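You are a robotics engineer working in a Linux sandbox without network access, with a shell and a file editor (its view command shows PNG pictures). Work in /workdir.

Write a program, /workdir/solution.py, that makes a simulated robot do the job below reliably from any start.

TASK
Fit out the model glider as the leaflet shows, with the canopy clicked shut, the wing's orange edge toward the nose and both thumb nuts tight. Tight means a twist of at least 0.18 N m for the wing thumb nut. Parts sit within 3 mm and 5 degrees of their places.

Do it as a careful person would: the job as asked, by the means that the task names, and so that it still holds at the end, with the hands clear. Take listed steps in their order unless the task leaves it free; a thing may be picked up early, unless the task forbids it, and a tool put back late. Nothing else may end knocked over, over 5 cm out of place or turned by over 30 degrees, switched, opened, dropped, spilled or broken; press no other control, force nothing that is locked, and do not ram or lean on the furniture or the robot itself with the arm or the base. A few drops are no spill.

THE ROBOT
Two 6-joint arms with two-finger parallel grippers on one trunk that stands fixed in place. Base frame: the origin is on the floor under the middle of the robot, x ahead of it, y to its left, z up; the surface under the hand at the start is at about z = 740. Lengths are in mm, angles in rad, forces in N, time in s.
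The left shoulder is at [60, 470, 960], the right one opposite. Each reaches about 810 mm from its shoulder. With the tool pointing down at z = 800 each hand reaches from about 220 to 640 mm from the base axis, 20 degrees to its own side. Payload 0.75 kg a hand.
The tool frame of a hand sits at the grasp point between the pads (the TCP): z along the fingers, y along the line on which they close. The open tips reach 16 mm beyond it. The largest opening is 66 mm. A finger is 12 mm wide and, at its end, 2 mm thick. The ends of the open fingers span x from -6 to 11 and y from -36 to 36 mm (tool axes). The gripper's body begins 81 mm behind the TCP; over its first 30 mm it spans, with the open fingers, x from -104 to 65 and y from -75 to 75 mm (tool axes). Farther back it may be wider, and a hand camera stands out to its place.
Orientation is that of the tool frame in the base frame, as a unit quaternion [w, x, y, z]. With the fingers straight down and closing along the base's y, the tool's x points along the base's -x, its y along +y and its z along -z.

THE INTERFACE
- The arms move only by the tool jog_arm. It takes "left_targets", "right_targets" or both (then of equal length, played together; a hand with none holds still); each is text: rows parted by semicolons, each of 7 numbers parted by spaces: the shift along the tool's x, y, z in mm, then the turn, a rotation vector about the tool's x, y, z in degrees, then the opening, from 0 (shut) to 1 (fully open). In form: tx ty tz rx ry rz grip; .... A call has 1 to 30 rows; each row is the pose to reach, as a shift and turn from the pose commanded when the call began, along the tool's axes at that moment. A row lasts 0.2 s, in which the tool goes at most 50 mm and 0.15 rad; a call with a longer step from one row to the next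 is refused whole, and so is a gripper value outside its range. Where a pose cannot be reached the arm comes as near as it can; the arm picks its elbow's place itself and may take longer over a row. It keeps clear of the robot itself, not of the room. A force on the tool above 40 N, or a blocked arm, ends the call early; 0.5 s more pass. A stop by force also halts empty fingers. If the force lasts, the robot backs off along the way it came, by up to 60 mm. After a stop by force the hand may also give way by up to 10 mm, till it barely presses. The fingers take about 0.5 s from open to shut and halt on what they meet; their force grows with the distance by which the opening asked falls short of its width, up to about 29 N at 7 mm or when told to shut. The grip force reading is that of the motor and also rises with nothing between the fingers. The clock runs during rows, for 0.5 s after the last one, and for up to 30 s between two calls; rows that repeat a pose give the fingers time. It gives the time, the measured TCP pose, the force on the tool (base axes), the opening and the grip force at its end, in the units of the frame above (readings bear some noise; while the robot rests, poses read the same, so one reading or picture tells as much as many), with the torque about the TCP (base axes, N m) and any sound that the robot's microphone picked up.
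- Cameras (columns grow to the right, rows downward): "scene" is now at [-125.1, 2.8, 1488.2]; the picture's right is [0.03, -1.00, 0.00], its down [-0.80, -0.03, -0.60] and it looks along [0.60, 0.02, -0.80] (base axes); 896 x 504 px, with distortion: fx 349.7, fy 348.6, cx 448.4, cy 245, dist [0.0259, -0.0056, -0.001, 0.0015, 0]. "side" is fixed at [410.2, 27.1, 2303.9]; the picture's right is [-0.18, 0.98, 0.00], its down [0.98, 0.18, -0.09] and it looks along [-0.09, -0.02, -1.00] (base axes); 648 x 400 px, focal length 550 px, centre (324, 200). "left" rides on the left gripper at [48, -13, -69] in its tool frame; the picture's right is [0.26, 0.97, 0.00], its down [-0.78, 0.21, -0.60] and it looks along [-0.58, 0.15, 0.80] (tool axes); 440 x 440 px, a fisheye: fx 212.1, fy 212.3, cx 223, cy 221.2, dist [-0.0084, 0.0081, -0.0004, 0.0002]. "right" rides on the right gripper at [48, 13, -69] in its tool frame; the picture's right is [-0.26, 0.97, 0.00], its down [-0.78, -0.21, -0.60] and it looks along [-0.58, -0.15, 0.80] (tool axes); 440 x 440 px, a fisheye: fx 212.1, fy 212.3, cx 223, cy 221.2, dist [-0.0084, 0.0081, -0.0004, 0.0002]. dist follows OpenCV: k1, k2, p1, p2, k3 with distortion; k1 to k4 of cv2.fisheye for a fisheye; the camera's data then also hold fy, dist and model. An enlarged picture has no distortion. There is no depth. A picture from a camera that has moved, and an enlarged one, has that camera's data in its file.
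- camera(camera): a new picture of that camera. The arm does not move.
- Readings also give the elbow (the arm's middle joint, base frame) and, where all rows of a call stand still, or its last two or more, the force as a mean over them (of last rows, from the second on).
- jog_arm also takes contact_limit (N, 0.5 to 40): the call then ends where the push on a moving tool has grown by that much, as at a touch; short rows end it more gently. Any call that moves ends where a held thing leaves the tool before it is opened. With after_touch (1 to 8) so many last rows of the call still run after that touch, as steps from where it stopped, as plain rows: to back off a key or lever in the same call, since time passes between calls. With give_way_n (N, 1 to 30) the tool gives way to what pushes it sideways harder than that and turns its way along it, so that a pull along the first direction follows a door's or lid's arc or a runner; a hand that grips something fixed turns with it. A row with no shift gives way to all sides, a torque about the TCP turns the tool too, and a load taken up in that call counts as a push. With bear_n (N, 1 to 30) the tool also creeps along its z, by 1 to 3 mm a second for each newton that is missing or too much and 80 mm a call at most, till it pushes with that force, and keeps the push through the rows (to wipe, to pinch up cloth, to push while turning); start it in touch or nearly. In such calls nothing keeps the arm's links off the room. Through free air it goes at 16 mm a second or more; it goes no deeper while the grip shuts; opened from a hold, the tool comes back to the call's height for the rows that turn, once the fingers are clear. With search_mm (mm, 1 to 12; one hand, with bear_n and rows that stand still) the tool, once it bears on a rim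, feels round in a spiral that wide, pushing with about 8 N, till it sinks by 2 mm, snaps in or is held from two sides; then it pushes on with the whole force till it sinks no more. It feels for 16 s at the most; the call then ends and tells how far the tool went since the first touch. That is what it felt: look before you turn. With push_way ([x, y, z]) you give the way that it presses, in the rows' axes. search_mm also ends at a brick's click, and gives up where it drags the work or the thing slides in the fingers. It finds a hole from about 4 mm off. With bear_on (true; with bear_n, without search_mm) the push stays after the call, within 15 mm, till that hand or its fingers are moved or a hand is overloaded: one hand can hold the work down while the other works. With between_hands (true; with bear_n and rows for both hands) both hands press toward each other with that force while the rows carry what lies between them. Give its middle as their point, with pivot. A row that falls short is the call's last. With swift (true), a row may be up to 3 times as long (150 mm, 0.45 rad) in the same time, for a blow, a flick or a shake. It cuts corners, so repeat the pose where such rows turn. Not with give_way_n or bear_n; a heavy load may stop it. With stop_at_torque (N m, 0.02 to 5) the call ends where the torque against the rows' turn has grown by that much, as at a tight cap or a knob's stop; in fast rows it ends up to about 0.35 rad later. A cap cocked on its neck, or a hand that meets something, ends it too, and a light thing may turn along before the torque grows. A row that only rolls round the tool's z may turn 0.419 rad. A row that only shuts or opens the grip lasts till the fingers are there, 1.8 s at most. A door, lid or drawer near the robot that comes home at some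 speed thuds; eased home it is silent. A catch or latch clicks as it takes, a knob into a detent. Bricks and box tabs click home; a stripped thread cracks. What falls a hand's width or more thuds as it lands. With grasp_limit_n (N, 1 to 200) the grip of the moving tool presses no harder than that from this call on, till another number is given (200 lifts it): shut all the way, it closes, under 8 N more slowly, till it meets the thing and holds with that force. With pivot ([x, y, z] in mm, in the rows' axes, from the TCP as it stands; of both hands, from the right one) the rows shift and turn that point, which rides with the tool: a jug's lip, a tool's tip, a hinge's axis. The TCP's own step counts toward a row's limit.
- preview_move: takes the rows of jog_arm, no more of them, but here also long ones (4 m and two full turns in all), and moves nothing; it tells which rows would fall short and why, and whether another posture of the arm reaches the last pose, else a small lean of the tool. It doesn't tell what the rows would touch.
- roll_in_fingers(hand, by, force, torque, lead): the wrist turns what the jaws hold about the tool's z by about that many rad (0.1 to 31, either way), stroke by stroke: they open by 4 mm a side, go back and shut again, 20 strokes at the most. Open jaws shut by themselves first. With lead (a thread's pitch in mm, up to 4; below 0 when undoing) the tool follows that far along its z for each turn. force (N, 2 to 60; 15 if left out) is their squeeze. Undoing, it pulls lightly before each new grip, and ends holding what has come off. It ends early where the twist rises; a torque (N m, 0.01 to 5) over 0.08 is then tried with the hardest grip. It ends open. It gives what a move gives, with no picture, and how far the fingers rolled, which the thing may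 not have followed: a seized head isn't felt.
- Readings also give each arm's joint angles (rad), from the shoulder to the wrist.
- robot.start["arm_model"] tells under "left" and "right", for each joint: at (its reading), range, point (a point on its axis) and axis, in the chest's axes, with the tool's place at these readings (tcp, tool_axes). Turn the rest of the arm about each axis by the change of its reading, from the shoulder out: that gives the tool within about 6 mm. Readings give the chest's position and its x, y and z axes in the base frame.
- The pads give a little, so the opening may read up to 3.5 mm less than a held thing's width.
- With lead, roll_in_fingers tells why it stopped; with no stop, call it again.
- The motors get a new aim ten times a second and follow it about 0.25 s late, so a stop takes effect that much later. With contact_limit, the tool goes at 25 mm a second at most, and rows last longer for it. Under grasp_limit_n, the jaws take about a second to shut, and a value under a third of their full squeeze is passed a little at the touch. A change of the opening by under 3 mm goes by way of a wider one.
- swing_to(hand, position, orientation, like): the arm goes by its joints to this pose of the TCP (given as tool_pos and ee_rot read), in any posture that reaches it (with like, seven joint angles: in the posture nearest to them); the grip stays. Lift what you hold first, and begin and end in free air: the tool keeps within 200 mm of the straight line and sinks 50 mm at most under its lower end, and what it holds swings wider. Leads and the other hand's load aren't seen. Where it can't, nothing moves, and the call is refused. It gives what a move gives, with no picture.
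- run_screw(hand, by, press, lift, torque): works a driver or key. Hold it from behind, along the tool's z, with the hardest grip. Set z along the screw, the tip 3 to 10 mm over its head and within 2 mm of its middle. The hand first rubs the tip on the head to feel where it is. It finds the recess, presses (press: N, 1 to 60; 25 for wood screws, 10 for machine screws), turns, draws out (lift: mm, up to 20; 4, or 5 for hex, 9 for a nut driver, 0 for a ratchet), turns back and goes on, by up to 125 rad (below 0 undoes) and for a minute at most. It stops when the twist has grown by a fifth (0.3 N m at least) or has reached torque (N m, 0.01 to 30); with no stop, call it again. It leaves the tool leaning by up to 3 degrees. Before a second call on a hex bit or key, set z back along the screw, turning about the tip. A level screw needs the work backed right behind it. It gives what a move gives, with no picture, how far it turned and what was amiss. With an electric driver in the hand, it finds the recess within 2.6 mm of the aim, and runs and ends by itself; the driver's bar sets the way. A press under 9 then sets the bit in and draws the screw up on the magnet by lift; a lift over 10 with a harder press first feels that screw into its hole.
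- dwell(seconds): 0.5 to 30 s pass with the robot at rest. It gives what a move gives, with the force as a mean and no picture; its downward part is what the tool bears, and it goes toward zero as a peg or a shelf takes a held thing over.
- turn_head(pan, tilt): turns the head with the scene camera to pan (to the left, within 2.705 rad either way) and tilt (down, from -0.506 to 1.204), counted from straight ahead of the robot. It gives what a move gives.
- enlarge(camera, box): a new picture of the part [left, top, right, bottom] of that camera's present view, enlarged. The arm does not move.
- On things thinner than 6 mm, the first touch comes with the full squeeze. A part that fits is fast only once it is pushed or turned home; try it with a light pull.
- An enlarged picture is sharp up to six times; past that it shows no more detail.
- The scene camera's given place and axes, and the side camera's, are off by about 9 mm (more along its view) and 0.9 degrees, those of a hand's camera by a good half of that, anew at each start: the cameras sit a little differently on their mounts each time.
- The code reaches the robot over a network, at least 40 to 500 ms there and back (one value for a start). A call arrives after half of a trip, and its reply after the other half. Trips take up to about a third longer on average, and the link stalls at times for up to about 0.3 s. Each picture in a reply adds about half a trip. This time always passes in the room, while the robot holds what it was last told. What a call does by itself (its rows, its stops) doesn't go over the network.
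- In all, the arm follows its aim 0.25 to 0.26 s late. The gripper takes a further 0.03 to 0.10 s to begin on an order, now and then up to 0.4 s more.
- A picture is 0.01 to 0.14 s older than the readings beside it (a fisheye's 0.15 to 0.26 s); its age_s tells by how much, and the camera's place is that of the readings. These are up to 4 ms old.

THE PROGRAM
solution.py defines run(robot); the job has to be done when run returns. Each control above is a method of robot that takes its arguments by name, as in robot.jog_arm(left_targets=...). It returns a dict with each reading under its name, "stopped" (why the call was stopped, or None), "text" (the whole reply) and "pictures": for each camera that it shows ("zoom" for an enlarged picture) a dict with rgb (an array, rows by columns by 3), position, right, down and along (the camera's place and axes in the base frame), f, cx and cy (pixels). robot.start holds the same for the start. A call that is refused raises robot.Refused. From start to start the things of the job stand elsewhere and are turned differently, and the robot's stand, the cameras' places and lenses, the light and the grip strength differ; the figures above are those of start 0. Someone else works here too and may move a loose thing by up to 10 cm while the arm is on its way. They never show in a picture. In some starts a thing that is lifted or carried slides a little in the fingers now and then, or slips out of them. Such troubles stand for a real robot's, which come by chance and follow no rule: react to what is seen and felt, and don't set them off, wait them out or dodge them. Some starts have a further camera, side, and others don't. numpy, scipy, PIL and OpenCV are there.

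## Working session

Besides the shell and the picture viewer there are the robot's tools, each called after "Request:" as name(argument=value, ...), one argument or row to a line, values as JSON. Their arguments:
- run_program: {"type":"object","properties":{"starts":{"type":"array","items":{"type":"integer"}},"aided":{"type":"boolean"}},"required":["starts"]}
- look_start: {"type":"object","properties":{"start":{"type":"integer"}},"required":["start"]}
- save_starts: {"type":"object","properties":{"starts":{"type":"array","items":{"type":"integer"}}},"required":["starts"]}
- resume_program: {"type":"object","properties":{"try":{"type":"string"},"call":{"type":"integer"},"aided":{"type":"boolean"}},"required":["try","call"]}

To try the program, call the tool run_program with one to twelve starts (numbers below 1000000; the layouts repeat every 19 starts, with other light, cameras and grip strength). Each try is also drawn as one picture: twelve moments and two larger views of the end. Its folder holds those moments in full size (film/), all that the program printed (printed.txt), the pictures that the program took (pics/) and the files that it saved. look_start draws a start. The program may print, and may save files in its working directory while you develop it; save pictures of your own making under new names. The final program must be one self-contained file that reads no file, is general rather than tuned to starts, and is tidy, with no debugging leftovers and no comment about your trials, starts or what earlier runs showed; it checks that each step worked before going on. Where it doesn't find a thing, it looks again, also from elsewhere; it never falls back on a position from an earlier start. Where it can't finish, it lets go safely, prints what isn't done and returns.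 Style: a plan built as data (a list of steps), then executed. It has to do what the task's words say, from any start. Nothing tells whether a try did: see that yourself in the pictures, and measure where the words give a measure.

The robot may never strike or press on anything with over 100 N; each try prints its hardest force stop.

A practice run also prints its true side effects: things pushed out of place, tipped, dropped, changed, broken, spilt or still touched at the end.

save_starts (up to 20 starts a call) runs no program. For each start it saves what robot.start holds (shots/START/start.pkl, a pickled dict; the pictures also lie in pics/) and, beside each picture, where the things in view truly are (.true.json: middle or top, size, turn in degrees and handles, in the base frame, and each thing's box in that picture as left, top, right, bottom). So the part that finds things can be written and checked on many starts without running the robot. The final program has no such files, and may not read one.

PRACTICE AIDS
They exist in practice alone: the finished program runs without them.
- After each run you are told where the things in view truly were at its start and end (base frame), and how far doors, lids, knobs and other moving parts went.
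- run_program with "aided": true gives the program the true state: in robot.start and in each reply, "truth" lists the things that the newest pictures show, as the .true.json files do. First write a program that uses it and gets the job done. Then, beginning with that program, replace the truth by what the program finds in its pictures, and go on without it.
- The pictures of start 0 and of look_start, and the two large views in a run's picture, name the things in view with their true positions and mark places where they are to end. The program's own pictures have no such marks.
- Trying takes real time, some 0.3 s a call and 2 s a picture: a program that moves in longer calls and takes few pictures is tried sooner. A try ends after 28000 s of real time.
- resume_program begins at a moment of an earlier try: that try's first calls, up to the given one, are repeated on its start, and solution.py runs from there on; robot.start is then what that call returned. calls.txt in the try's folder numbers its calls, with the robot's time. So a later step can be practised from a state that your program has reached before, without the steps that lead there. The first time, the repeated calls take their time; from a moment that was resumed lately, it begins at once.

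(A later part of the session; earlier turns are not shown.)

```bash
cd /workdir; ls -la . src dev; cat src/a_geometry.py
```

```text
.:
total 48
drwxr-xr-x  9 agent agent 4096 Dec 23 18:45 .
drwxr-xr-x 22 root  root  4096 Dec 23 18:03 ..
drwxr-xr-x  2 agent agent 4096 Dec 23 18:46 dev
drwxr-xr-x  2 agent agent 4096 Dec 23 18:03 pics
drwxr-xr-x 10 agent agent 4096 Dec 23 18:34 runs
drwxr-xr-x 21 agent agent 4096 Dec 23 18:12 shots
-rw-r--r--  1 agent agent 6647 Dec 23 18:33 solution.py
drwxr-xr-x  2 agent agent 4096 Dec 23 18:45 src
drwxr-xr-x  3 agent agent 4096 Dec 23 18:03 start0
drwxr-xr-x  2 agent agent 4096 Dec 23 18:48 w

dev:
total 52
drwxr-xr-x 2 agent agent 4096 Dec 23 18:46 .
drwxr-xr-x 9 agent agent 4096 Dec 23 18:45 ..
-rw-r--r-- 1 agent agent 3478 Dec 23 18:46 ba.py
-rw-r--r-- 1 agent agent 1845 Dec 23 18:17 base.py
-rw-r--r-- 1 agent agent 1472 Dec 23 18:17 e1.py
-rw-r--r-- 1 agent agent 1649 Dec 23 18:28 e2.py
-rw-r--r-- 1 agent agent 2209 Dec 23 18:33 e3.py
-rw-r--r-- 1 agent agent 2386 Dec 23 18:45 geo.py
-rw-r--r-- 1 agent agent 2612 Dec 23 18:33 kin0.py
-rw-r--r-- 1 agent agent  708 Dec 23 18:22 mont.py
-rw-r--r-- 1 agent agent 4640 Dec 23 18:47 par0.py
-rw-r--r-- 1 agent agent  727 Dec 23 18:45 vis0.py

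src:
total 32
drwxr-xr-x 2 agent agent  4096 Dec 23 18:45 .
drwxr-xr-x 9 agent agent  4096 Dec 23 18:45 ..
-rw-r--r-- 1 agent agent  7506 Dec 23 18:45 a_geometry.py
-rw-r--r-- 1 agent agent 12571 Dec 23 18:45 c_vision.py
"""Fits out the model glider as the leaflet shows.

The kit, its parts and the grippers are described as convex solids. Fitting their edges to the
pictures tells where the parts lie, how they sit in the fingers and where the hands truly are.
Lengths are in mm. The kit frame has its origin in the middle of the board's top, x away from the
robot, y toward the glider's nose and z up.
"""
import itertools
from collections import namedtuple

import cv2
import numpy as np
from scipy.spatial import ConvexHull
from scipy.spatial.transform import Rotation

X, Y, Z = np.eye(3)
DEG = np.pi / 180


# ---------------------------------------------------------------- rigid motions

def skew(v):
    return np.array([[0, -v[2], v[1]], [v[2], 0, -v[0]], [-v[1], v[0], 0.0]])


def rotation(vector):
    return cv2.Rodrigues(np.asarray(vector, float))[0]


def rotvec(R):
    return Rotation.from_matrix(R[:3, :3]).as_rotvec()


def pose(R=None, p=(0, 0, 0)):
    T = np.eye(4)
    if R is not None:
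        T[:3, :3] = R[:3, :3]
    T[:3, 3] = p
    return T


def shift(*p):
    return pose(None, np.ravel(p))


def turn(axis, angle):
    return pose(rotation(np.asarray(axis, float) * angle))


def inverse(T):
    return pose(T[:3, :3].T, -T[:3, :3].T @ T[:3, 3])


def apply(T, points):
    return np.asarray(points, float) @ T[:3, :3].T + T[:3, 3]


def nudge(T, twist):
    """T shifted by twist[:3] and turned about its own origin by twist[3:], in the outer axes."""
    return pose(rotation(twist[3:]) @ T[:3, :3], T[:3, 3] + twist[:3])


def twist_between(A, B):
    """The twist that nudges A onto B."""
    return np.r_[B[:3, 3] - A[:3, 3], rotvec(B[:3, :3] @ A[:3, :3].T)]


def unit(v):
    return v / np.maximum(np.linalg.norm(v, axis=-1, keepdims=True), 1e-12)


def angle_between(a, b):
    return float(np.arccos(np.clip(unit(a) @ unit(b), -1, 1)))


def swing_onto(a, b):
    """The least rotation that takes direction a to direction b."""
    axis = np.cross(a, b)
    if np.linalg.norm(axis) < 1e-9:
        axis = np.cross(a, np.eye(3)[np.argmin(np.abs(a))])
    return rotation(unit(axis) * angle_between(a, b))


def wrap(angle, period=2 * np.pi):
    return (angle + period / 2) % period - period / 2


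# ---------------------------------------------------------------- solids

def rounded(corners, radius, steps=3):
    """Outline of a convex polygon (anticlockwise) with its corners rounded."""
    corners = np.asarray(corners, float)
    radii = np.broadcast_to(radius, len(corners))
    outline = []
    for before, here, after, r in zip(np.roll(corners, 1, 0), corners, np.roll(corners, -1, 0), radii):
        a, b = unit(here - before), unit(after - here)
        start = np.arctan2(-a[0], a[1])
        bend = wrap(np.arctan2(-b[0], b[1]) - start)
        centre = here + unit(b - a) * r / np.cos(bend / 2)
        angles = start + bend * np.linspace(0, 1, steps + 1 if r else 1)
        outline += list(centre + r * np.c_[np.cos(angles), np.sin(angles)])
    return np.array(outline)


def inset(outline, by):
    a = unit(outline - np.roll(outline, 1, 0))
    b = np.roll(a, -1, 0)
    inward = np.c_[-(a + b)[:, 1], (a + b)[:, 0]] / (1 + (a * b).sum(1, keepdims=True))
    return outline + by * inward


def slab(outline, z0, z1, below=0.0, above=0.0):
    """Corners of a prism whose lower and upper edges are rounded."""
    def levels(z, r, inward):
        angles = np.array([0, 0.5, 1] if r else [0]) * np.pi / 2
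        return [(z + inward * r * (1 - np.sin(t)), r * (1 - np.cos(t))) for t in angles]
    outline = np.asarray(outline, float)
    return np.vstack([np.c_[inset(outline, by), np.full(len(outline), z)]
                      for z, by in levels(z0, below, 1) + levels(z1, above, -1)])


def rectangle(x0, x1, y0, y1):
    return np.array([(x0, y0), (x1, y0), (x1, y1), (x0, y1)], float)


def box(x0, x1, y0, y1, z0, z1, radius=0.0):
    if not radius:
        return slab(rectangle(x0, x1, y0, y1), z0, z1)
    return slab(rounded(rectangle(x0, x1, y0, y1), radius * 1.01, 2), z0, z1, radius, radius)


def lathe(profile, at=(0, 0, 0), axis=Z, sides=20):
    """Corners of a convex body of revolution, from (height, radius) pairs."""
    angles = np.arange(sides) * 2 * np.pi / sides
    points = np.vstack([np.c_[r * np.cos(angles), r * np.sin(angles), np.full(sides, h)] for h, r in profile])
    return points @ swing_onto(Z, axis).T + at


def disc(at, radius):
    return lathe([(-0.3, radius), (0.05, radius)], at, sides=16)


class Solid:
    """A convex solid of one material."""

    def __init__(self, material, corners):
        self.material = material
        self.corners = np.asarray(corners, float)
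        self.hull = ConvexHull(self.corners)
        self.planes = self.hull.equations[np.unique(self.hull.equations.round(4) + 0.0, axis=0, return_index=True)[1]]
        self.middle = (self.corners.min(0) + self.corners.max(0)) / 2
        self.radius = np.linalg.norm(self.corners - self.middle, axis=1).max()

    def edges(self):
        """Yields both ends of each edge and the normals of the faces beside it."""
        normals = self.hull.equations[:, :3]
        for face, (ends, others) in enumerate(zip(self.hull.simplices, self.hull.neighbors)):
            for k, other in enumerate(others):
                if face < other and normals[face] @ normals[other] < 0.99999:
                    yield ends[k - 1], ends[k - 2], normals[face], normals[other]


class Shape:
    """A rigid set of solids, with its edges cut into short pieces."""

    def __init__(self, *solids):
        self.solids = [Solid(material, corners) for material, corners in solids]
        self.corners = np.vstack([s.corners for s in self.solids])
        self.middles = np.array([s.middle for s in self.solids])
        self.radii = np.array([s.radius for s in self.solids])
        pieces, normals, first = [], [], 0
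        for number, solid in enumerate(self.solids):
            for i, j, one, other in solid.edges():
                count = int(np.linalg.norm(solid.corners[i] - solid.corners[j]) / 15) + 1
                for k in range(count):
                    pieces.append((number, first + i, first + j, k / count, (k + 1) / count))
                    normals.append((one, other))
            first += len(solid.corners)
        pieces = np.array(pieces)
        self.edge_solid = pieces[:, 0].astype(int)
        self.edge_ends = pieces[:, 1:3].astype(int)
        self.edge_span = pieces[:, 3:]
        self.edge_normals = np.array(normals)
        self.edge_sharp = (self.edge_normals[:, 0] * self.edge_normals[:, 1]).sum(1) < np.cos(55 * DEG)

    def along_edges(self, pieces, fraction):
        a, b = self.corners[self.edge_ends[pieces].T]
        low, high = self.edge_span[pieces].T
        return a + (b - a) * (low + (high - low) * fraction)[:, None]

    def depth_inside(self, points, margin):
        """How deep the deepest of the points lies in the shape grown by margin."""
        deepest = 0.0
        near = np.linalg.norm(points[:, None] - self.middles, axis=2) < self.radii + margin
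        for k in np.flatnonzero(near.any(0)):
            planes = self.solids[k].planes
            deepest = max(deepest, margin - (points[near[:, k]] @ planes[:, :3].T + planes[:, 3]).max(1).min())
        return deepest


class Body:
    """A shape at a pose. Bodies that are only masks hide others and are not fitted themselves."""

    def __init__(self, shape, T, mask=False):
        self.shape, self.T, self.mask = shape, T, mask
```

```bash
cd /workdir; cat src/c_vision.py; cat dev/par0.py
```

```text
# ---------------------------------------------------------------- pictures

CHANNELS = np.array([[0.33, 0.34, 0.33], [0.9, -0.9, 0.0], [0.0, 0.9, -0.9]], np.float32)


class View:
    """A picture with its lens and the camera's pose in the kit frame."""

    def __init__(self, picture, T=None):
        self.rgb = picture["rgb"]
        self.given = pose(Rotation.from_matrix(np.c_[picture["right"], picture["down"], picture["along"]]).as_matrix(),
                          picture["position"])
        self.T = self.given if T is None else T
        self.focal = np.array([picture["f"], picture.get("fy", picture["f"])], float)
        self.centre = np.array([picture["cx"], picture["cy"]], float) - 0.5
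        self.model = picture.get("model")
        self.dist = np.array(picture.get("dist", [0] * 5), float)
        self.size = np.array(self.rgb.shape[1::-1])
        self.signal = cv2.GaussianBlur(self.rgb.astype(np.float32) @ CHANNELS.T, (0, 0), 0.6)

    def pixels(self, points):
        """Pixels of points that are given in the camera's frame."""
        k = self.dist
        if self.model == "fisheye":
            r = np.maximum(np.hypot(points[:, 0], points[:, 1]), 1e-9)
            t = np.arctan2(r, points[:, 2])
            flat = points[:, :2] * (t * np.polyval([k[3], k[2], k[1], k[0], 1], np.minimum(t * t, 2)) / r)[:, None]
        else:
            x, y = np.clip(points[:, :2] / np.maximum(points[:, 2:], 1e-3), -2, 2).T
            r2 = x * x + y * y
            radial = 1 + r2 * (k[0] + r2 * (k[1] + r2 * k[4]))
            flat = np.c_[x * radial + 2 * k[2] * x * y + k[3] * (r2 + 2 * x * x),
                         y * radial + 2 * k[3] * x * y + k[2] * (r2 + 2 * y * y)]
        return flat * self.focal + self.centre

    def project(self, points):
        return self.pixels(apply(inverse(self.T), np.atleast_2d(points)))

    def rays(self, pixels):
        """Unit directions through pixels, in the kit frame."""
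        pixels = np.atleast_2d(pixels).astype(float)
        flat = (pixels - self.centre) / self.focal
        for _ in range(4):
            if self.model == "fisheye":
                t = np.maximum(np.linalg.norm(flat, axis=1, keepdims=True), 1e-9)
                ahead = np.c_[flat * np.sin(t) / t, np.cos(t)]
            else:
                ahead = unit(np.c_[flat, np.ones(len(flat))])
            flat = flat + (pixels - self.pixels(ahead)) / self.focal
        return ahead @ self.T[:3, :3].T

    def at_height(self, pixels, z):
        """Where the rays through pixels meet a level plane."""
        rays = self.rays(pixels)
        return self.T[:3, 3] + rays * ((z - self.T[2, 3]) / np.minimum(rays[:, 2], -1e-3))[:, None]

    def shows(self, pixels, margin=3):
        inside = ((pixels > margin) & (pixels < self.size - 1 - margin)).all(1)
        if self.model == "fisheye":
            inside &= np.linalg.norm((pixels - self.centre) / self.focal, axis=1) < FISHEYE_FIELD
        return inside

    def read(self, image, pixels):
        pixels = np.asarray(pixels, np.float32)
        grid = pixels if pixels.ndim == 3 else pixels[None]
        values = cv2.remap(image, grid[..., 0], grid[..., 1], cv2.INTER_LINEAR, borderMode=cv2.BORDER_REPLICATE)
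        return values if pixels.ndim == 3 else values[0]


Hits = namedtuple("Hits", "depth body solid colour normal")


def cast(eye, rays, bodies):
    """What each ray from the eye meets first. A body number of -1 stands for nothing."""
    count = len(rays)
    hits = Hits(np.full(count, 1e5), np.full(count, -1), np.full(count, -1), np.full((count, 3), np.nan), np.zeros((count, 3)))
    for number, body in enumerate(bodies):
        origin, ways = apply(inverse(body.T), eye), rays @ body.T[:3, :3]
        toward = body.shape.middles - origin
        ahead = ways @ toward.T
        near = ((toward ** 2).sum(1) - ahead ** 2 < body.shape.radii ** 2) & (ahead > -body.shape.radii)
        for k in np.flatnonzero(near.any(0)):
            solid, which = body.shape.solids[k], np.flatnonzero(near[:, k])
            slope = ways[which] @ solid.planes[:, :3].T + 1e-12
            reach = -(solid.planes[:, :3] @ origin + solid.planes[:, 3]) / slope
            entries = np.where(slope < 0, reach, -np.inf)
            face = entries.argmax(1)
            enter = entries[np.arange(len(which)), face]
            met = (enter > 0) & (enter < np.where(slope > 0, reach, np.inf).min(1)) & (enter < hits.depth[which])
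            which = which[met]
            hits.depth[which], hits.body[which], hits.solid[which] = enter[met], number, k
            hits.colour[which] = COLOURS.get(solid.material, np.nan)
            hits.normal[which] = solid.planes[face[met], :3] @ body.T[:3, :3].T
    return hits


class Edges:
    """Points on the edges of one body that a view should show, and the edges found near them."""

    def __init__(self, view, body, bodies, most=400, spacing=3.0):
        self.view, self.body = view, body
        shape = body.shape
        everything = np.arange(len(shape.edge_solid))
        to_camera = inverse(view.T) @ body.T
        eye = inverse(to_camera)[:3, 3]
        starts, ends = shape.along_edges(everything, 0.0), shape.along_edges(everything, 1.0)
        facing = np.einsum("nij,nj->ni", shape.edge_normals, eye - starts) > 0
        pieces = np.flatnonzero((facing[:, 0] != facing[:, 1]) | (facing.all(1) & shape.edge_sharp))
        a, b = (view.pixels(apply(to_camera, p[pieces])) for p in (starts, ends))
        lengths = np.linalg.norm(b - a, axis=1) * (view.shows(a) | view.shows(b) | view.shows((a + b) / 2))
        total = np.r_[0, np.cumsum(lengths)]
        marks = np.arange(spacing / 2, total[-1], max(spacing, total[-1] / (2 * most)))
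        k = np.searchsorted(total, marks) - 1
        self.pieces, self.fraction = pieces[k], (marks - total[k]) / lengths[k]
        self.points = shape.along_edges(self.pieces, self.fraction)
        tangent = unit(ends - starts)[self.pieces]
        self.uv = self.project()
        self.tangent = unit(view.pixels(apply(to_camera, self.points + 0.1 * tangent)) - self.uv)
        self.across = self.tangent[:, ::-1] * (1, -1)
        self.range = np.linalg.norm(self.points - eye, axis=1)
        self.contrast = np.zeros((len(marks), 3))
        self.keep(view.shows(self.uv))
        if len(self.uv):
            self.keep_visible(bodies)
        self.keep(np.linspace(0, len(self.uv) - 1, min(most, len(self.uv))).astype(int))

    def keep(self, which):
        for name in ("pieces", "fraction", "points", "uv", "tangent", "across", "range", "contrast"):
            setattr(self, name, getattr(self, name)[which])

    def keep_visible(self, bodies):
        """Keeps the points that nothing hides and that have unlike surfaces on their two sides."""
        view, count = self.view, len(self.uv)
        sides = np.vstack([self.uv + 0.8 * self.across, self.uv - 0.8 * self.across, self.uv])
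        hits = cast(view.T[:3, 3], view.rays(sides), bodies)
        depth, body, solid, colour, normal = (h.reshape(3, count, *h.shape[1:]) for h in hits)
        own = (body[:2] == bodies.index(self.body)) & (solid[:2] == self.body.shape.edge_solid[self.pieces])
        masked = np.array([b.mask for b in bodies] + [False])[body].any(0)
        lit = np.nan_to_num(colour[:2]) * (0.8 + 0.2 * normal[:2, :, 2:])
        self.contrast = np.where(np.isnan(colour[:2]).any(0), 0, lit[0] - lit[1]) @ CHANNELS.T
        unlike = (~(colour[0] == colour[1]).all(1) & ((solid[0] != solid[1]) | (body[0] != body[1]))
                  | ((normal[0] * normal[1]).sum(1) < 0.7) | (np.abs(depth[0] - depth[1]) > 8))
        self.keep(own.any(0) & ~masked & unlike & (depth[2] > self.range - 0.7))

    def project(self):
        return self.view.pixels(apply(inverse(self.view.T) @ self.body.T, self.points))

    def search(self, reach):
        """Finds up to four steps in the picture across each point, within reach pixels."""
        offsets = np.arange(-reach - 1.0, reach + 1.1, 0.5)
        line = self.uv[:, None] + self.across[:, None] * offsets[:, None]
        profile = sum(self.view.read(self.view.signal, line + s * self.tangent[:, None]) for s in (-1.3, 0, 1.3)) / 3
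        slope = profile[:, 2:] - profile[:, :-2]
        size = np.linalg.norm(slope, axis=2)
        known = np.linalg.norm(self.contrast, axis=1, keepdims=True) > 45
        agreement = np.einsum("nkc,nc->nk", unit(slope), unit(self.contrast))
        merit = np.where(known, np.clip(0.5 + agreement, 0, 1), 0.8) * size
        left, mid, right = size[:, :-2], size[:, 1:-1], size[:, 2:]
        merit = np.where((mid >= left) & (mid > right), merit[:, 1:-1], 0)
        place = offsets[2:-2] + 0.25 * np.clip((right - left) / np.maximum(2 * mid - left - right, 1e-6), -1, 1)
        best = np.argsort(-merit, axis=1)[:, :4]
        self.found = np.take_along_axis(place, best, 1)
        strength = np.take_along_axis(merit, best, 1)
        self.strength = np.where(strength > 3.5, strength ** 2 / (strength ** 2 + 8 ** 2), 0) * np.sqrt(strength / (strength[:, :1] + 1e-6))

    def match(self, tolerance):
        """Distances in pixels from the points to their likeliest edges, and how far to trust them."""
        apart = self.found - ((self.project() - self.uv) * self.across).sum(1, keepdims=True)
        trust = self.strength / (1 + (apart / tolerance) ** 2) ** 2
        best = trust.argmax(1)[:, None]
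        return np.take_along_axis(apart, best, 1)[:, 0], np.take_along_axis(trust, best, 1)[:, 0]

    def slopes(self):
        """How the points move across their edges, in pixels, per shift along the kit's axes."""
        points = apply(self.body.T, self.points)
        here = self.view.project(points)
        return points, np.stack([((self.view.project(points + 0.05 * axis) - here) * self.across).sum(1) for axis in (X, Y, Z)], 1) / 0.05

    def noise(self):
        return np.hypot(0.8, 0.35 * self.view.focal[0] / self.range)

    def support(self):
        """The share of the points that lie on an edge of the picture."""
        if len(self.uv) < 6:
            return 0.0
        self.search(3)
        return float(self.match(1.5 * self.noise()[:, None])[1].mean())


Unknown = namedtuple("Unknown", "things prior information")


def spread(shift_mm, turn_deg):
    """The information matrix of a pose that is known to about so many mm and degrees."""
    return np.diag(np.r_[np.broadcast_to(shift_mm, 3), np.broadcast_to(turn_deg, 3) * DEG] ** -2.0)


def unknown(things, information):
    """Views or bodies that move as one, expected where the first of them is now."""
    return Unknown(things, things[0].T.copy(), information)


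def fit(sights, unknowns, reaches=(10, 5, 3)):
    """Moves the unknowns till the bodies' edges lie on those in the pictures.

    A sight is a view, the bodies whose edges count in it, and all bodies that may hide them.
    Returns the information that the pictures gave about the unknowns.
    """
    size = 6 * len(unknowns)
    seen = np.zeros((size, size))
    for reach in reaches:
        edges = [Edges(view, body, bodies) for view, counted, bodies in sights for body in counted]
        edges = [e for e in edges if len(e.uv)]
        for e in edges:
            e.search(reach)
        for tolerance in np.geomspace(reach * 0.8, reach * 0.25, 5):
            seen, pull = np.zeros((size, size)), np.zeros(size)
            for e in edges:
                noise = e.noise()
                apart, trust = e.match(np.maximum(tolerance, noise)[:, None])
                points, slopes = e.slopes()
                J = np.zeros((len(points), size))
                for k, u in enumerate(unknowns):
                    sign = (e.body in u.things) - (e.view in u.things)
                    if sign:
                        J[:, 6 * k:6 * k + 6] = sign * np.c_[slopes, np.cross(points - u.things[0].T[:3, 3], slopes)]
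                weighted = J.T * (trust / np.maximum(noise, tolerance) ** 2)
                seen += weighted @ J
                pull += weighted @ apart
            total = seen.copy()
            for k, u in enumerate(unknowns):
                block = slice(6 * k, 6 * k + 6)
                total[block, block] += u.information
                pull[block] += u.information @ twist_between(u.things[0].T, u.prior)
            for u, step in zip(unknowns, np.linalg.solve(total, pull).reshape(-1, 6)):
                motion = nudge(u.things[0].T, step) @ inverse(u.things[0].T)
                for thing in u.things:
                    thing.T = motion @ thing.T
    return seen
# parametric model for measuring (dev only)
P0=dict(bz1=60,bz2=60,br2=10,r1=30,r2=112,r3=5,r4=40,r5=5,r6=26,k0=8,k1=-5,k2=45,bre=1.5,bx=135,by=430,fx=10,fz=56,fr=22,fy0=155,fy1=-32,cr=16,cy=174,pr=6,py=196,br0=19.,by1=-80,br=10,by2=-180,
 dw=20,dy0=33,dy1=155,dz=78,ww=16.5,wy0=43,wy1=150,wz=85,wt=3,w1=75,w2=119,
 sx=46,sy0=-32,sy1=26,sz0=72,sz1=78,stx=30,sty=-4,str=3,stz=99,
 tw=12,ty0=-178,ty1=-126,tz0=64,tz1=70,p0=-166,p1=-141,pinr=2.5,pinz=88,
 ax=45,ay0=-70,ay1=115,az=12,
 hx0=-122,hx1=-82,hy0=-415,hy1=-315,hz=6,hh0=-390,hh1=-340,hhr=4.5,
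 nx=16,ny0=313,ny1=323,nz=50,nx0=90,
 wle=28,wte=-28,wmid=60,wtip=177,wtt=-10,wr=14,wr2=14,wth=8,whx=0,why=30,whr=3.3,wsx=5,wsy=152,wsr=4.2,wox=16,woy=158,wo1=105,wo2=130,wo3=-12,wer=3,
 px=23,pyy=63,prr=12,pth=8,phr=2.8,ph0=-12.5,ph1=12.5,per=3,
 f0=-22,f1=22,fw=6.5,fb=12,ft=4,fa0=-21,fa1=21,fb0=-30,fb1=-6,fh=75,frr=5,
 n0=16,n1=15.6,n2=14,n3=10.5,n4=5,n5=1.5,nh1=12,nh2=24,nh3=36,nh4=46,nh5=50.5,
 cl=57,cw=20,ch=32,crr=7,cer=6,
 nur=13.3,nuh=15,nuo=3.4,
 e0=4,e1=5,e2=19,e3=8,e4=29,e5=3,e6=36,e7=21,e8=26,ehex=9.81)
def solids(P):
    g=type('g',(),P); x=g.fx
    S={}
    S['kit']=[('wood',box(-g.bx,g.bx,-g.by,g.by,-12,0,g.bre)),
      ('grey',box(x-g.ax,x+g.ax,g.ay0,g.ay1,0,g.az,1.5)),
      ('white',lathe([(g.fy1,g.fr),(g.fy0,g.fr),(g.cy,g.cr)],(x,0,g.fz),Y,28)),
      ('white',np.vstack([lathe([(g.by1,g.br)],(x,0,g.bz1),Y),lathe([(g.fy1,g.br0)],(x,0,g.fz),Y)])),
      ('white',np.vstack([lathe([(g.by1,g.br)],(x,0,g.bz1),Y),lathe([(g.by2,g.br2)],(x,0,g.bz2),Y)])),
      *[('black',box(-100-g.r1,-100+g.r1,s*g.r2-g.r3,s*g.r2+g.r3,0,10,1)) for s in(-1,1)],
      *[('black',box(40+s*g.r4-g.r5,40+s*g.r4+g.r5,-270-g.r6,-270+g.r6,0,10,1)) for s in(-1,1)],
      ('black',box(x-g.k0,x+g.k0,g.k1,g.k2,10,40,1)),
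      ('steel',lathe([(g.cy,g.pr),(g.py-1,g.pr),(g.py,g.pr-1)],(x,0,g.fz),Y)),
      ('white',box(x-g.dw,x+g.dw,g.dy0,g.dy1,g.dz-8,g.dz)),
      *[('white',box(x+s*g.ww-g.wt*(s>0),x+s*g.ww+g.wt*(s<0),g.wy0,g.wy1,g.dz,g.wz)) for s in(-1,1)],
      *[('white',box(x-g.ww+g.wt,x+g.ww-g.wt,y,y+g.wt,g.dz,g.wz)) for y in(g.wy0,g.w1,g.w2,g.wy1-g.wt)],
      ('white',box(x-g.sx,x+g.sx,g.sy0,g.sy1,g.sz0,g.sz1,1.5)),
      *[('steel',lathe([(g.sz1,g.str),(g.stz-1,g.str),(g.stz,g.str-1)],(x+s*g.stx,g.sty,0),sides=12)) for s in(-1,1)],
      ('white',box(x-g.tw,x+g.tw,g.ty0,g.ty1,g.tz0,g.tz1,1.5)),
      *[('steel',lathe([(g.tz1,g.pinr),(g.pinz-1,g.pinr),(g.pinz,g.pinr-1)],(x,y,0),sides=12)) for y in(g.p0,g.p1)],
      ('grey',box(g.hx0,g.hx1,g.hy0,g.hy1,0,g.hz)),
      *[('hole',disc(((g.hx0+g.hx1)/2,y,g.hz),g.hhr)) for y in(g.hh0,g.hh1)],
      ('black',box(g.nx0-g.nx,g.nx0+g.nx,g.ny0,g.ny1,0,g.nz,1.5))]
    # wing: span along x, leading edge toward +y, underside at z=0
    out=rounded([(-g.wmid,g.wte),(g.wmid,g.wte),(g.wtip,g.wtt),(g.wtip,g.wle),(-g.wtip,g.wle),(-g.wtip,g.wtt)],[0,0,g.wr,g.wr2,g.wr2,g.wr])
    S['wing']=[('white',slab(out,0,g.wth,g.wer,g.wer)),
      ('orange',box(-g.woy,g.woy,g.wox,g.wle+0.3,-0.3,g.wth+0.3,2.0)),
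      *[('orange',box(*sorted((s*g.wo1,s*g.wo2)),g.wo3,g.wox+2,g.wth-1,g.wth+0.2)) for s in(-1,1)],
      *[('hole',disc((s*g.why,g.whx,g.wth),g.whr)) for s in(-1,1)],
      *[('hole',disc((s*g.wsy,g.wsx,g.wth),g.wsr)) for s in(-1,1)]]
    S['tailplane']=[('white',slab(rounded(rectangle(-g.pyy,g.pyy,-g.px,g.px),g.prr),0,g.pth,g.per,g.per)),*[('hole',disc((0,y,g.pth),g.phr)) for y in(g.ph0,g.ph1)]]
    side=slab(rounded([(g.fa0,g.fb-1),(g.fa1,g.fb-1),(g.fb1,g.fh),(g.fb0,g.fh)],[0,0,g.frr,g.frr]),-g.ft,g.ft,1.5,1.5)[:,[2,0,1]]
    S['fin']=[('orange',box(-g.fw,g.fw,g.f0,g.f1,0,g.fb)),('orange',side)]
    S['nose']=[('orange',lathe([(0,g.n0),(g.nh1,g.n1),(g.nh2,g.n2),(g.nh3,g.n3),(g.nh4,g.n4),(g.nh5,g.n5)],axis=Y,sides=24))]
    S['canopy']=[('black',slab(rounded(rectangle(-g.cw,g.cw,-g.cl,g.cl),g.crr),0,g.ch,0,g.cer))]
    S['nut']=[('red',lathe([(0,g.nur),(g.nuh,g.nur)],sides=12)),('hole',disc((0,0,g.nuh),g.nuo))]
    S['sensor']=[('steel',lathe([(0,g.e0),(g.e1,g.e0)],sides=12)),('steel',lathe([(g.e1,g.ehex),(g.e2,g.ehex)],sides=6)),('steel',lathe([(g.e2,g.e3),(g.e4-1,g.e3),(g.e4,g.e3-1)],sides=16)),
       ('green',lathe([(g.e7,g.e3+.15),(g.e8,g.e3+.15)],sides=16)),('gold',lathe([(g.e4,g.e5),(g.e6,g.e5)],sides=12))]
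    S['ballast']=[('gold',box(-13,13,-12,12,0,24))]; S['battery']=[('blue',box(-13,13,-20,20,0,24))]; S['logger']=[('green',box(-13,13,-14,14,0,24))]
    return S
FISHEYE_FIELD=1.06
COLOURS=dict(wood=(200,160,100),white=(220,215,205),grey=(70,70,70),black=(35,33,32),hole=(25,22,20),orange=(205,90,30),red=(190,40,35),blue=(55,85,160),green=(50,120,65),table=(140,132,126),finger=(22,20,18))
```

```bash
cd /workdir; cat dev/base.py dev/kin0.py dev/vis0.py dev/mont.py; cat dev/e3.py
```

```text
import numpy as np, pickle, time, os, cv2
from scipy.spatial.transform import Rotation as Rot
def rv2R(v): return Rot.from_rotvec(v).as_matrix()
def R2rv(R): return Rot.from_matrix(R).as_rotvec()
def pose(R,p):
    T=np.eye(4); T[:3,:3]=R; T[:3,3]=p; return T
def q2R(q): return Rot.from_quat([q[1],q[2],q[3],q[0]]).as_matrix()
DOWN=np.diag([-1.,1,-1])
def tool(p,yaw=0,pitch=0,roll=0):
    return pose(rv2R([0,0,np.radians(yaw)])@DOWN@rv2R([0,np.radians(pitch),0])@rv2R([np.radians(roll),0,0]),p)
class Rec:
    def __init__(s,robot):
        s.r=robot; s.log=[('start',{},robot.start,0)]; s.start=robot.start; s.Refused=robot.Refused; s.last=dict(robot.start)
    def __getattr__(s,n):
        f=getattr(s.r,n)
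        def g(**k):
            t=time.time(); r=f(**k); s.log.append((n,k,r,time.time()-t)); s.last.update(r); return r
        return g
    def save(s): pickle.dump(s.log,open('log.pkl','wb'))
class Arm:
    def __init__(s,rob,h):
        s.r=rob; s.h=h; s.cmd=s.read(); s.grip=1.0
    def read(s): return pose(q2R(s.r.last[s.h+'_ee_rot']),s.r.last[s.h+'_tool_pos'])
    def rows(s,T,step=40,astep=0.13,grip=None,hold=0):
        D=np.linalg.inv(s.cmd)@T; v=R2rv(D[:3,:3]); p=D[:3,3]
        n=int(max(1,np.ceil(np.linalg.norm(p)/step),np.ceil(np.linalg.norm(v)/astep)))
        if grip is not None: s.grip=grip
        ks=list(np.arange(1,n+1)/n)+[1]*hold
        return ';'.join(' '.join('%.3f'%x for x in (*(p*k),*np.degrees(v*k),s.grip)) for k in ks)
    def go(s,T,step=40,astep=0.13,grip=None,hold=0,**k):
        r=s.r.jog_arm(**{s.h+'_targets':s.rows(T,step,astep,grip,hold)},**k); s.cmd=T.copy()
        if r['stopped']: print('STOP',r['stopped'])
        return r
    def err(s,T=None):
        T=s.cmd if T is None else T
        M=s.read(); return np.r_[M[:3,3]-T[:3,3],np.degrees(R2rv(M[:3,:3]@T[:3,:3].T))].round(2)
import numpy as np
from base import *
UP=np.hypot(300,59.55); OFF=np.arctan2(59.55,300); FORE=300.; HAND=199.7
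def Rz(a): c,s=np.cos(a),np.sin(a); return np.array([[c,-s,0],[s,c,0],[0,0,1.]])
def Ry(a): c,s=np.cos(a),np.sin(a); return np.array([[c,0,s],[0,1.,0],[-s,0,c]])
def fk(q,h,jac=False):
    s=-1 if h=='left' else 1
    S=np.array([60,-470.*s,960]); R0=Rz(s*q[0]); R1=R0@Ry(q[1]); E=S+R1@[59.55,0,300]; R2=R1@Ry(q[2]); W=E+R2[:,2]*FORE
    R3=R2@Rz(s*q[3]); R4=R3@Ry(q[4]); R5=R4@Rz(s*q[5]); P=W+R5[:,2]*HAND
    T=pose(R5,P)
    if not jac: return T
    ax=np.array([s*R0[:,2],R1[:,1],R2[:,1],s*R2[:,2],R4[:,1],s*R5[:,2]]); pt=np.array([S,S,E,W,W,W])
    return T,np.vstack([np.cross(ax,P-pt).T,ax.T])
def ik(T,h,q):
    q=np.array(q,float)
    for i in range(30):
        M,J=fk(q,h,True); e=np.r_[T[:3,3]-M[:3,3],R2rv(T[:3,:3]@M[:3,:3].T)]
        d=np.linalg.solve(J,e); q+=d*min(1,0.2/(abs(d).max()+1e-12))
        if abs(d).max()<1e-8: break
    return q
def q6(r,h): return np.delete(np.array(r[h+'_joint angles']),2)
def rd(r,h): return pose(q2R(r[h+'_ee_rot']),r[h+'_tool_pos'])
def qfine(r,h):
    q=q6(r,h); M,J=fk(q,h,True); T=rd(r,h); e=np.r_[T[:3,3]-M[:3,3],R2rv(T[:3,:3]@M[:3,:3].T)]
    w=np.r_[[1/0.05]*3,[1/0.0007]*3]
    return q+np.linalg.lstsq(np.vstack([J*w[:,None],np.eye(6)/0.0004]),np.r_[e*w,np.zeros(6)],rcond=None)[0]
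LO=np.array([-3.054,-1.815,0.30,-3.054,-1.83,-3.054]); HI=np.array([3.054,1.22,3.1,3.054,2.199,3.054])
def aik(T,h,flip=False):
    s=-1 if h=='left' else 1
    W=T[:3,3]-HAND*T[:3,2]-[60,-470.*s,960]; az=np.arctan2(W[1],W[0]); r=np.hypot(W[0],W[1]); d=np.hypot(r,W[2])
    c=(d*d-UP*UP-FORE*FORE)/(2*UP*FORE)
    if abs(c)>1: return None
    e=np.arccos(c); q1=np.arctan2(r,W[2])-np.arctan2(FORE*np.sin(e),UP+FORE*c)-OFF; q2=e+OFF
    M=(Rz(az)@Ry(q1+q2)).T@T[:3,:3]
    b=np.arccos(np.clip(M[2,2],-1,1)); a=np.arctan2(M[1,2],M[0,2]); g=np.arctan2(M[2,1],-M[2,0])
    if abs(a)>np.pi/2+0.5: a,b,g=a-np.sign(a)*np.pi,-b,g-np.sign(g)*np.pi
    q=np.array([s*az,q1,q2,s*a,b,s*g])
    return q if (q>LO).all() and (q<HI).all() else None
def R2q(R): x=Rot.from_matrix(R).as_quat(); return [float(x[3]),float(x[0]),float(x[1]),float(x[2])]
def swing(r,h,T):
    q=aik(T,h)
    if q is None: print('no ik',h,T[:3,3]); return False
    t0=r.last['t']
    try: x=r.swing_to(hand=h,position=[float(v) for v in T[:3,3]],orientation=R2q(T[:3,:3]),like=[float(v) for v in np.insert(q,2,0)])
    except r.Refused as e: print('refused',e); return False
    print(h[0],T[:3,3].round(),'dt %.1f'%(x['t']-t0),((q-qfine(x,h))*1000).round(),x['stopped'] or '')
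    return True
import pickle,sys,glob,time
for f in('/workdir/src/a_geometry.py','/workdir/dev/par0.py','/workdir/src/c_vision.py'): exec(compile(open(f).read(),f,'exec'))
sys.path.insert(0,'/workdir/dev'); from mont import mont
np.set_printoptions(precision=2,suppress=True,linewidth=200)
def draw(view,counted,bodies,scale=1,most=1500):
    im=cv2.resize(view.rgb[...,::-1],None,fx=scale,fy=scale,interpolation=cv2.INTER_CUBIC)
    for b in counted:
        e=Edges(view,b,bodies,most)
        if not len(e.uv): continue
        e.search(3); a,t=e.match(1.5*e.noise()[:,None])
        for u,tt in zip(e.uv,t):
            x,y=((u+.5)*scale).astype(int); im[y:y+1+(scale>1),x:x+1+(scale>1)]=(0,255,0) if tt>.3 else (255,0,255)
    return im
import sys, cv2, numpy as np
def mont(ims,cols,out=None,size=None):
    if size: ims=[cv2.resize(i,None,fx=size/max(i.shape[:2]),fy=size/max(i.shape[:2]),interpolation=cv2.INTER_AREA) for i in ims]
    h=max(i.shape[0] for i in ims); w=max(i.shape[1] for i in ims)
    rows=-(-len(ims)//cols); M=np.zeros((rows*h,cols*w,3),np.uint8)
    for k,i in enumerate(ims): M[k//cols*h:k//cols*h+i.shape[0],k%cols*w:k%cols*w+i.shape[1]]=i
    if out: cv2.imwrite(out,M)
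    return M
if __name__=='__main__':
    ims=[]
    for f in sys.argv[4:]:
        i=cv2.imread(f); cv2.putText(i,f.split('/')[-1][:-4],(3,14),0,0.5,(0,255,255),1); ims.append(i)
    mont(ims,int(sys.argv[2]),sys.argv[1],int(sys.argv[3]) or None)
def run(robot):
    r=Rec(robot)
    def shot(h,target,dist,yaw,pitch,zoom=45):
        T=tool([0,0,0],yaw,pitch); R=T[:3,:3]; cam=np.array([48,-13 if h=='left' else 13,-69.])
        d=np.array([-0.25,0,1.]); d/=np.linalg.norm(d)
        T[:3,3]=np.array(target)-R@(cam+d*dist)
        up=T.copy(); up[2,3]=max(up[2,3],960)
        if T[2,3]<900 or True:
            cur=rd(r.last,h); cur[2,3]=max(cur[2,3],960)
            if rd(r.last,h)[2,3]<900: swing(r,h,cur)
        if not swing(r,h,T): return
        p=r.camera(camera=h)['pictures'][h]
        v=np.array([p['right'],p['down'],p['along']])@(np.array(target)-p['position']); th=np.arctan2(np.hypot(*v[:2]),v[2]); u=v[:2]/np.hypot(*v[:2])*th*p['f']+[p['cx'],p['cy']]
        r.enlarge(camera=h,box=[int(np.clip(x,0,439)) for x in(u[0]-zoom,u[1]-zoom,u[0]+zoom,u[1]+zoom)])
    try:
        r.turn_head(pan=-0.08,tilt=0.94)
        swing(r,'right',tool([300,-480,1050])); swing(r,'left',tool([300,450,1050]))
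        r.camera(camera='scene')
        for box in ([250,200,400,310],[385,200,470,260],[455,200,540,260],[380,250,550,310],[530,190,680,310]):
            r.enlarge(camera='scene',box=box)
        for a in [((485,295,786),150,0,0,60),((485,295,786),150,-90,-30,60),((485,295,786),150,0,-45,60),((372,337,770),170,0,0,80),((372,337,770),170,-70,-35,80),
                  ((405,130,815),170,0,-40,70),((405,130,815),150,-90,-30,70),((405,75,825),170,-20,-10,80),((405,75,825),170,-80,-15,80),((405,-30,830),170,-60,-40,70),((295,90,770),170,0,0,70),((295,90,770),170,-80,-30,70)]: shot('left',*a)
        swing(r,'left',tool([300,450,1050]))
        for a in [((405,-40,830),170,0,-30,70),((405,-40,830),170,90,-30,70),((405,-200,830),140,0,0,55),((405,-200,830),150,0,-50,55),((405,-200,830),150,90,-40,55),((295,-45,770),200,30,-10,90),((295,-190,770),150,0,0,60),
                  ((435,-315,770),190,0,0,80),((435,-315,770),170,90,-30,80),((470,-418,790),200,0,-50,60),((470,-418,790),200,70,-10,60),((338,-345,770),140,0,-45,45),((338,-345,770),140,60,0,45),((328,-530,747),130,0,-40,45),((328,-530,747),130,60,0,45),((537,-527,750),150,0,-20,45)]: shot('right',*a)
    finally:
        r.save()
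        print(sum(x[3] for x in r.log))
```

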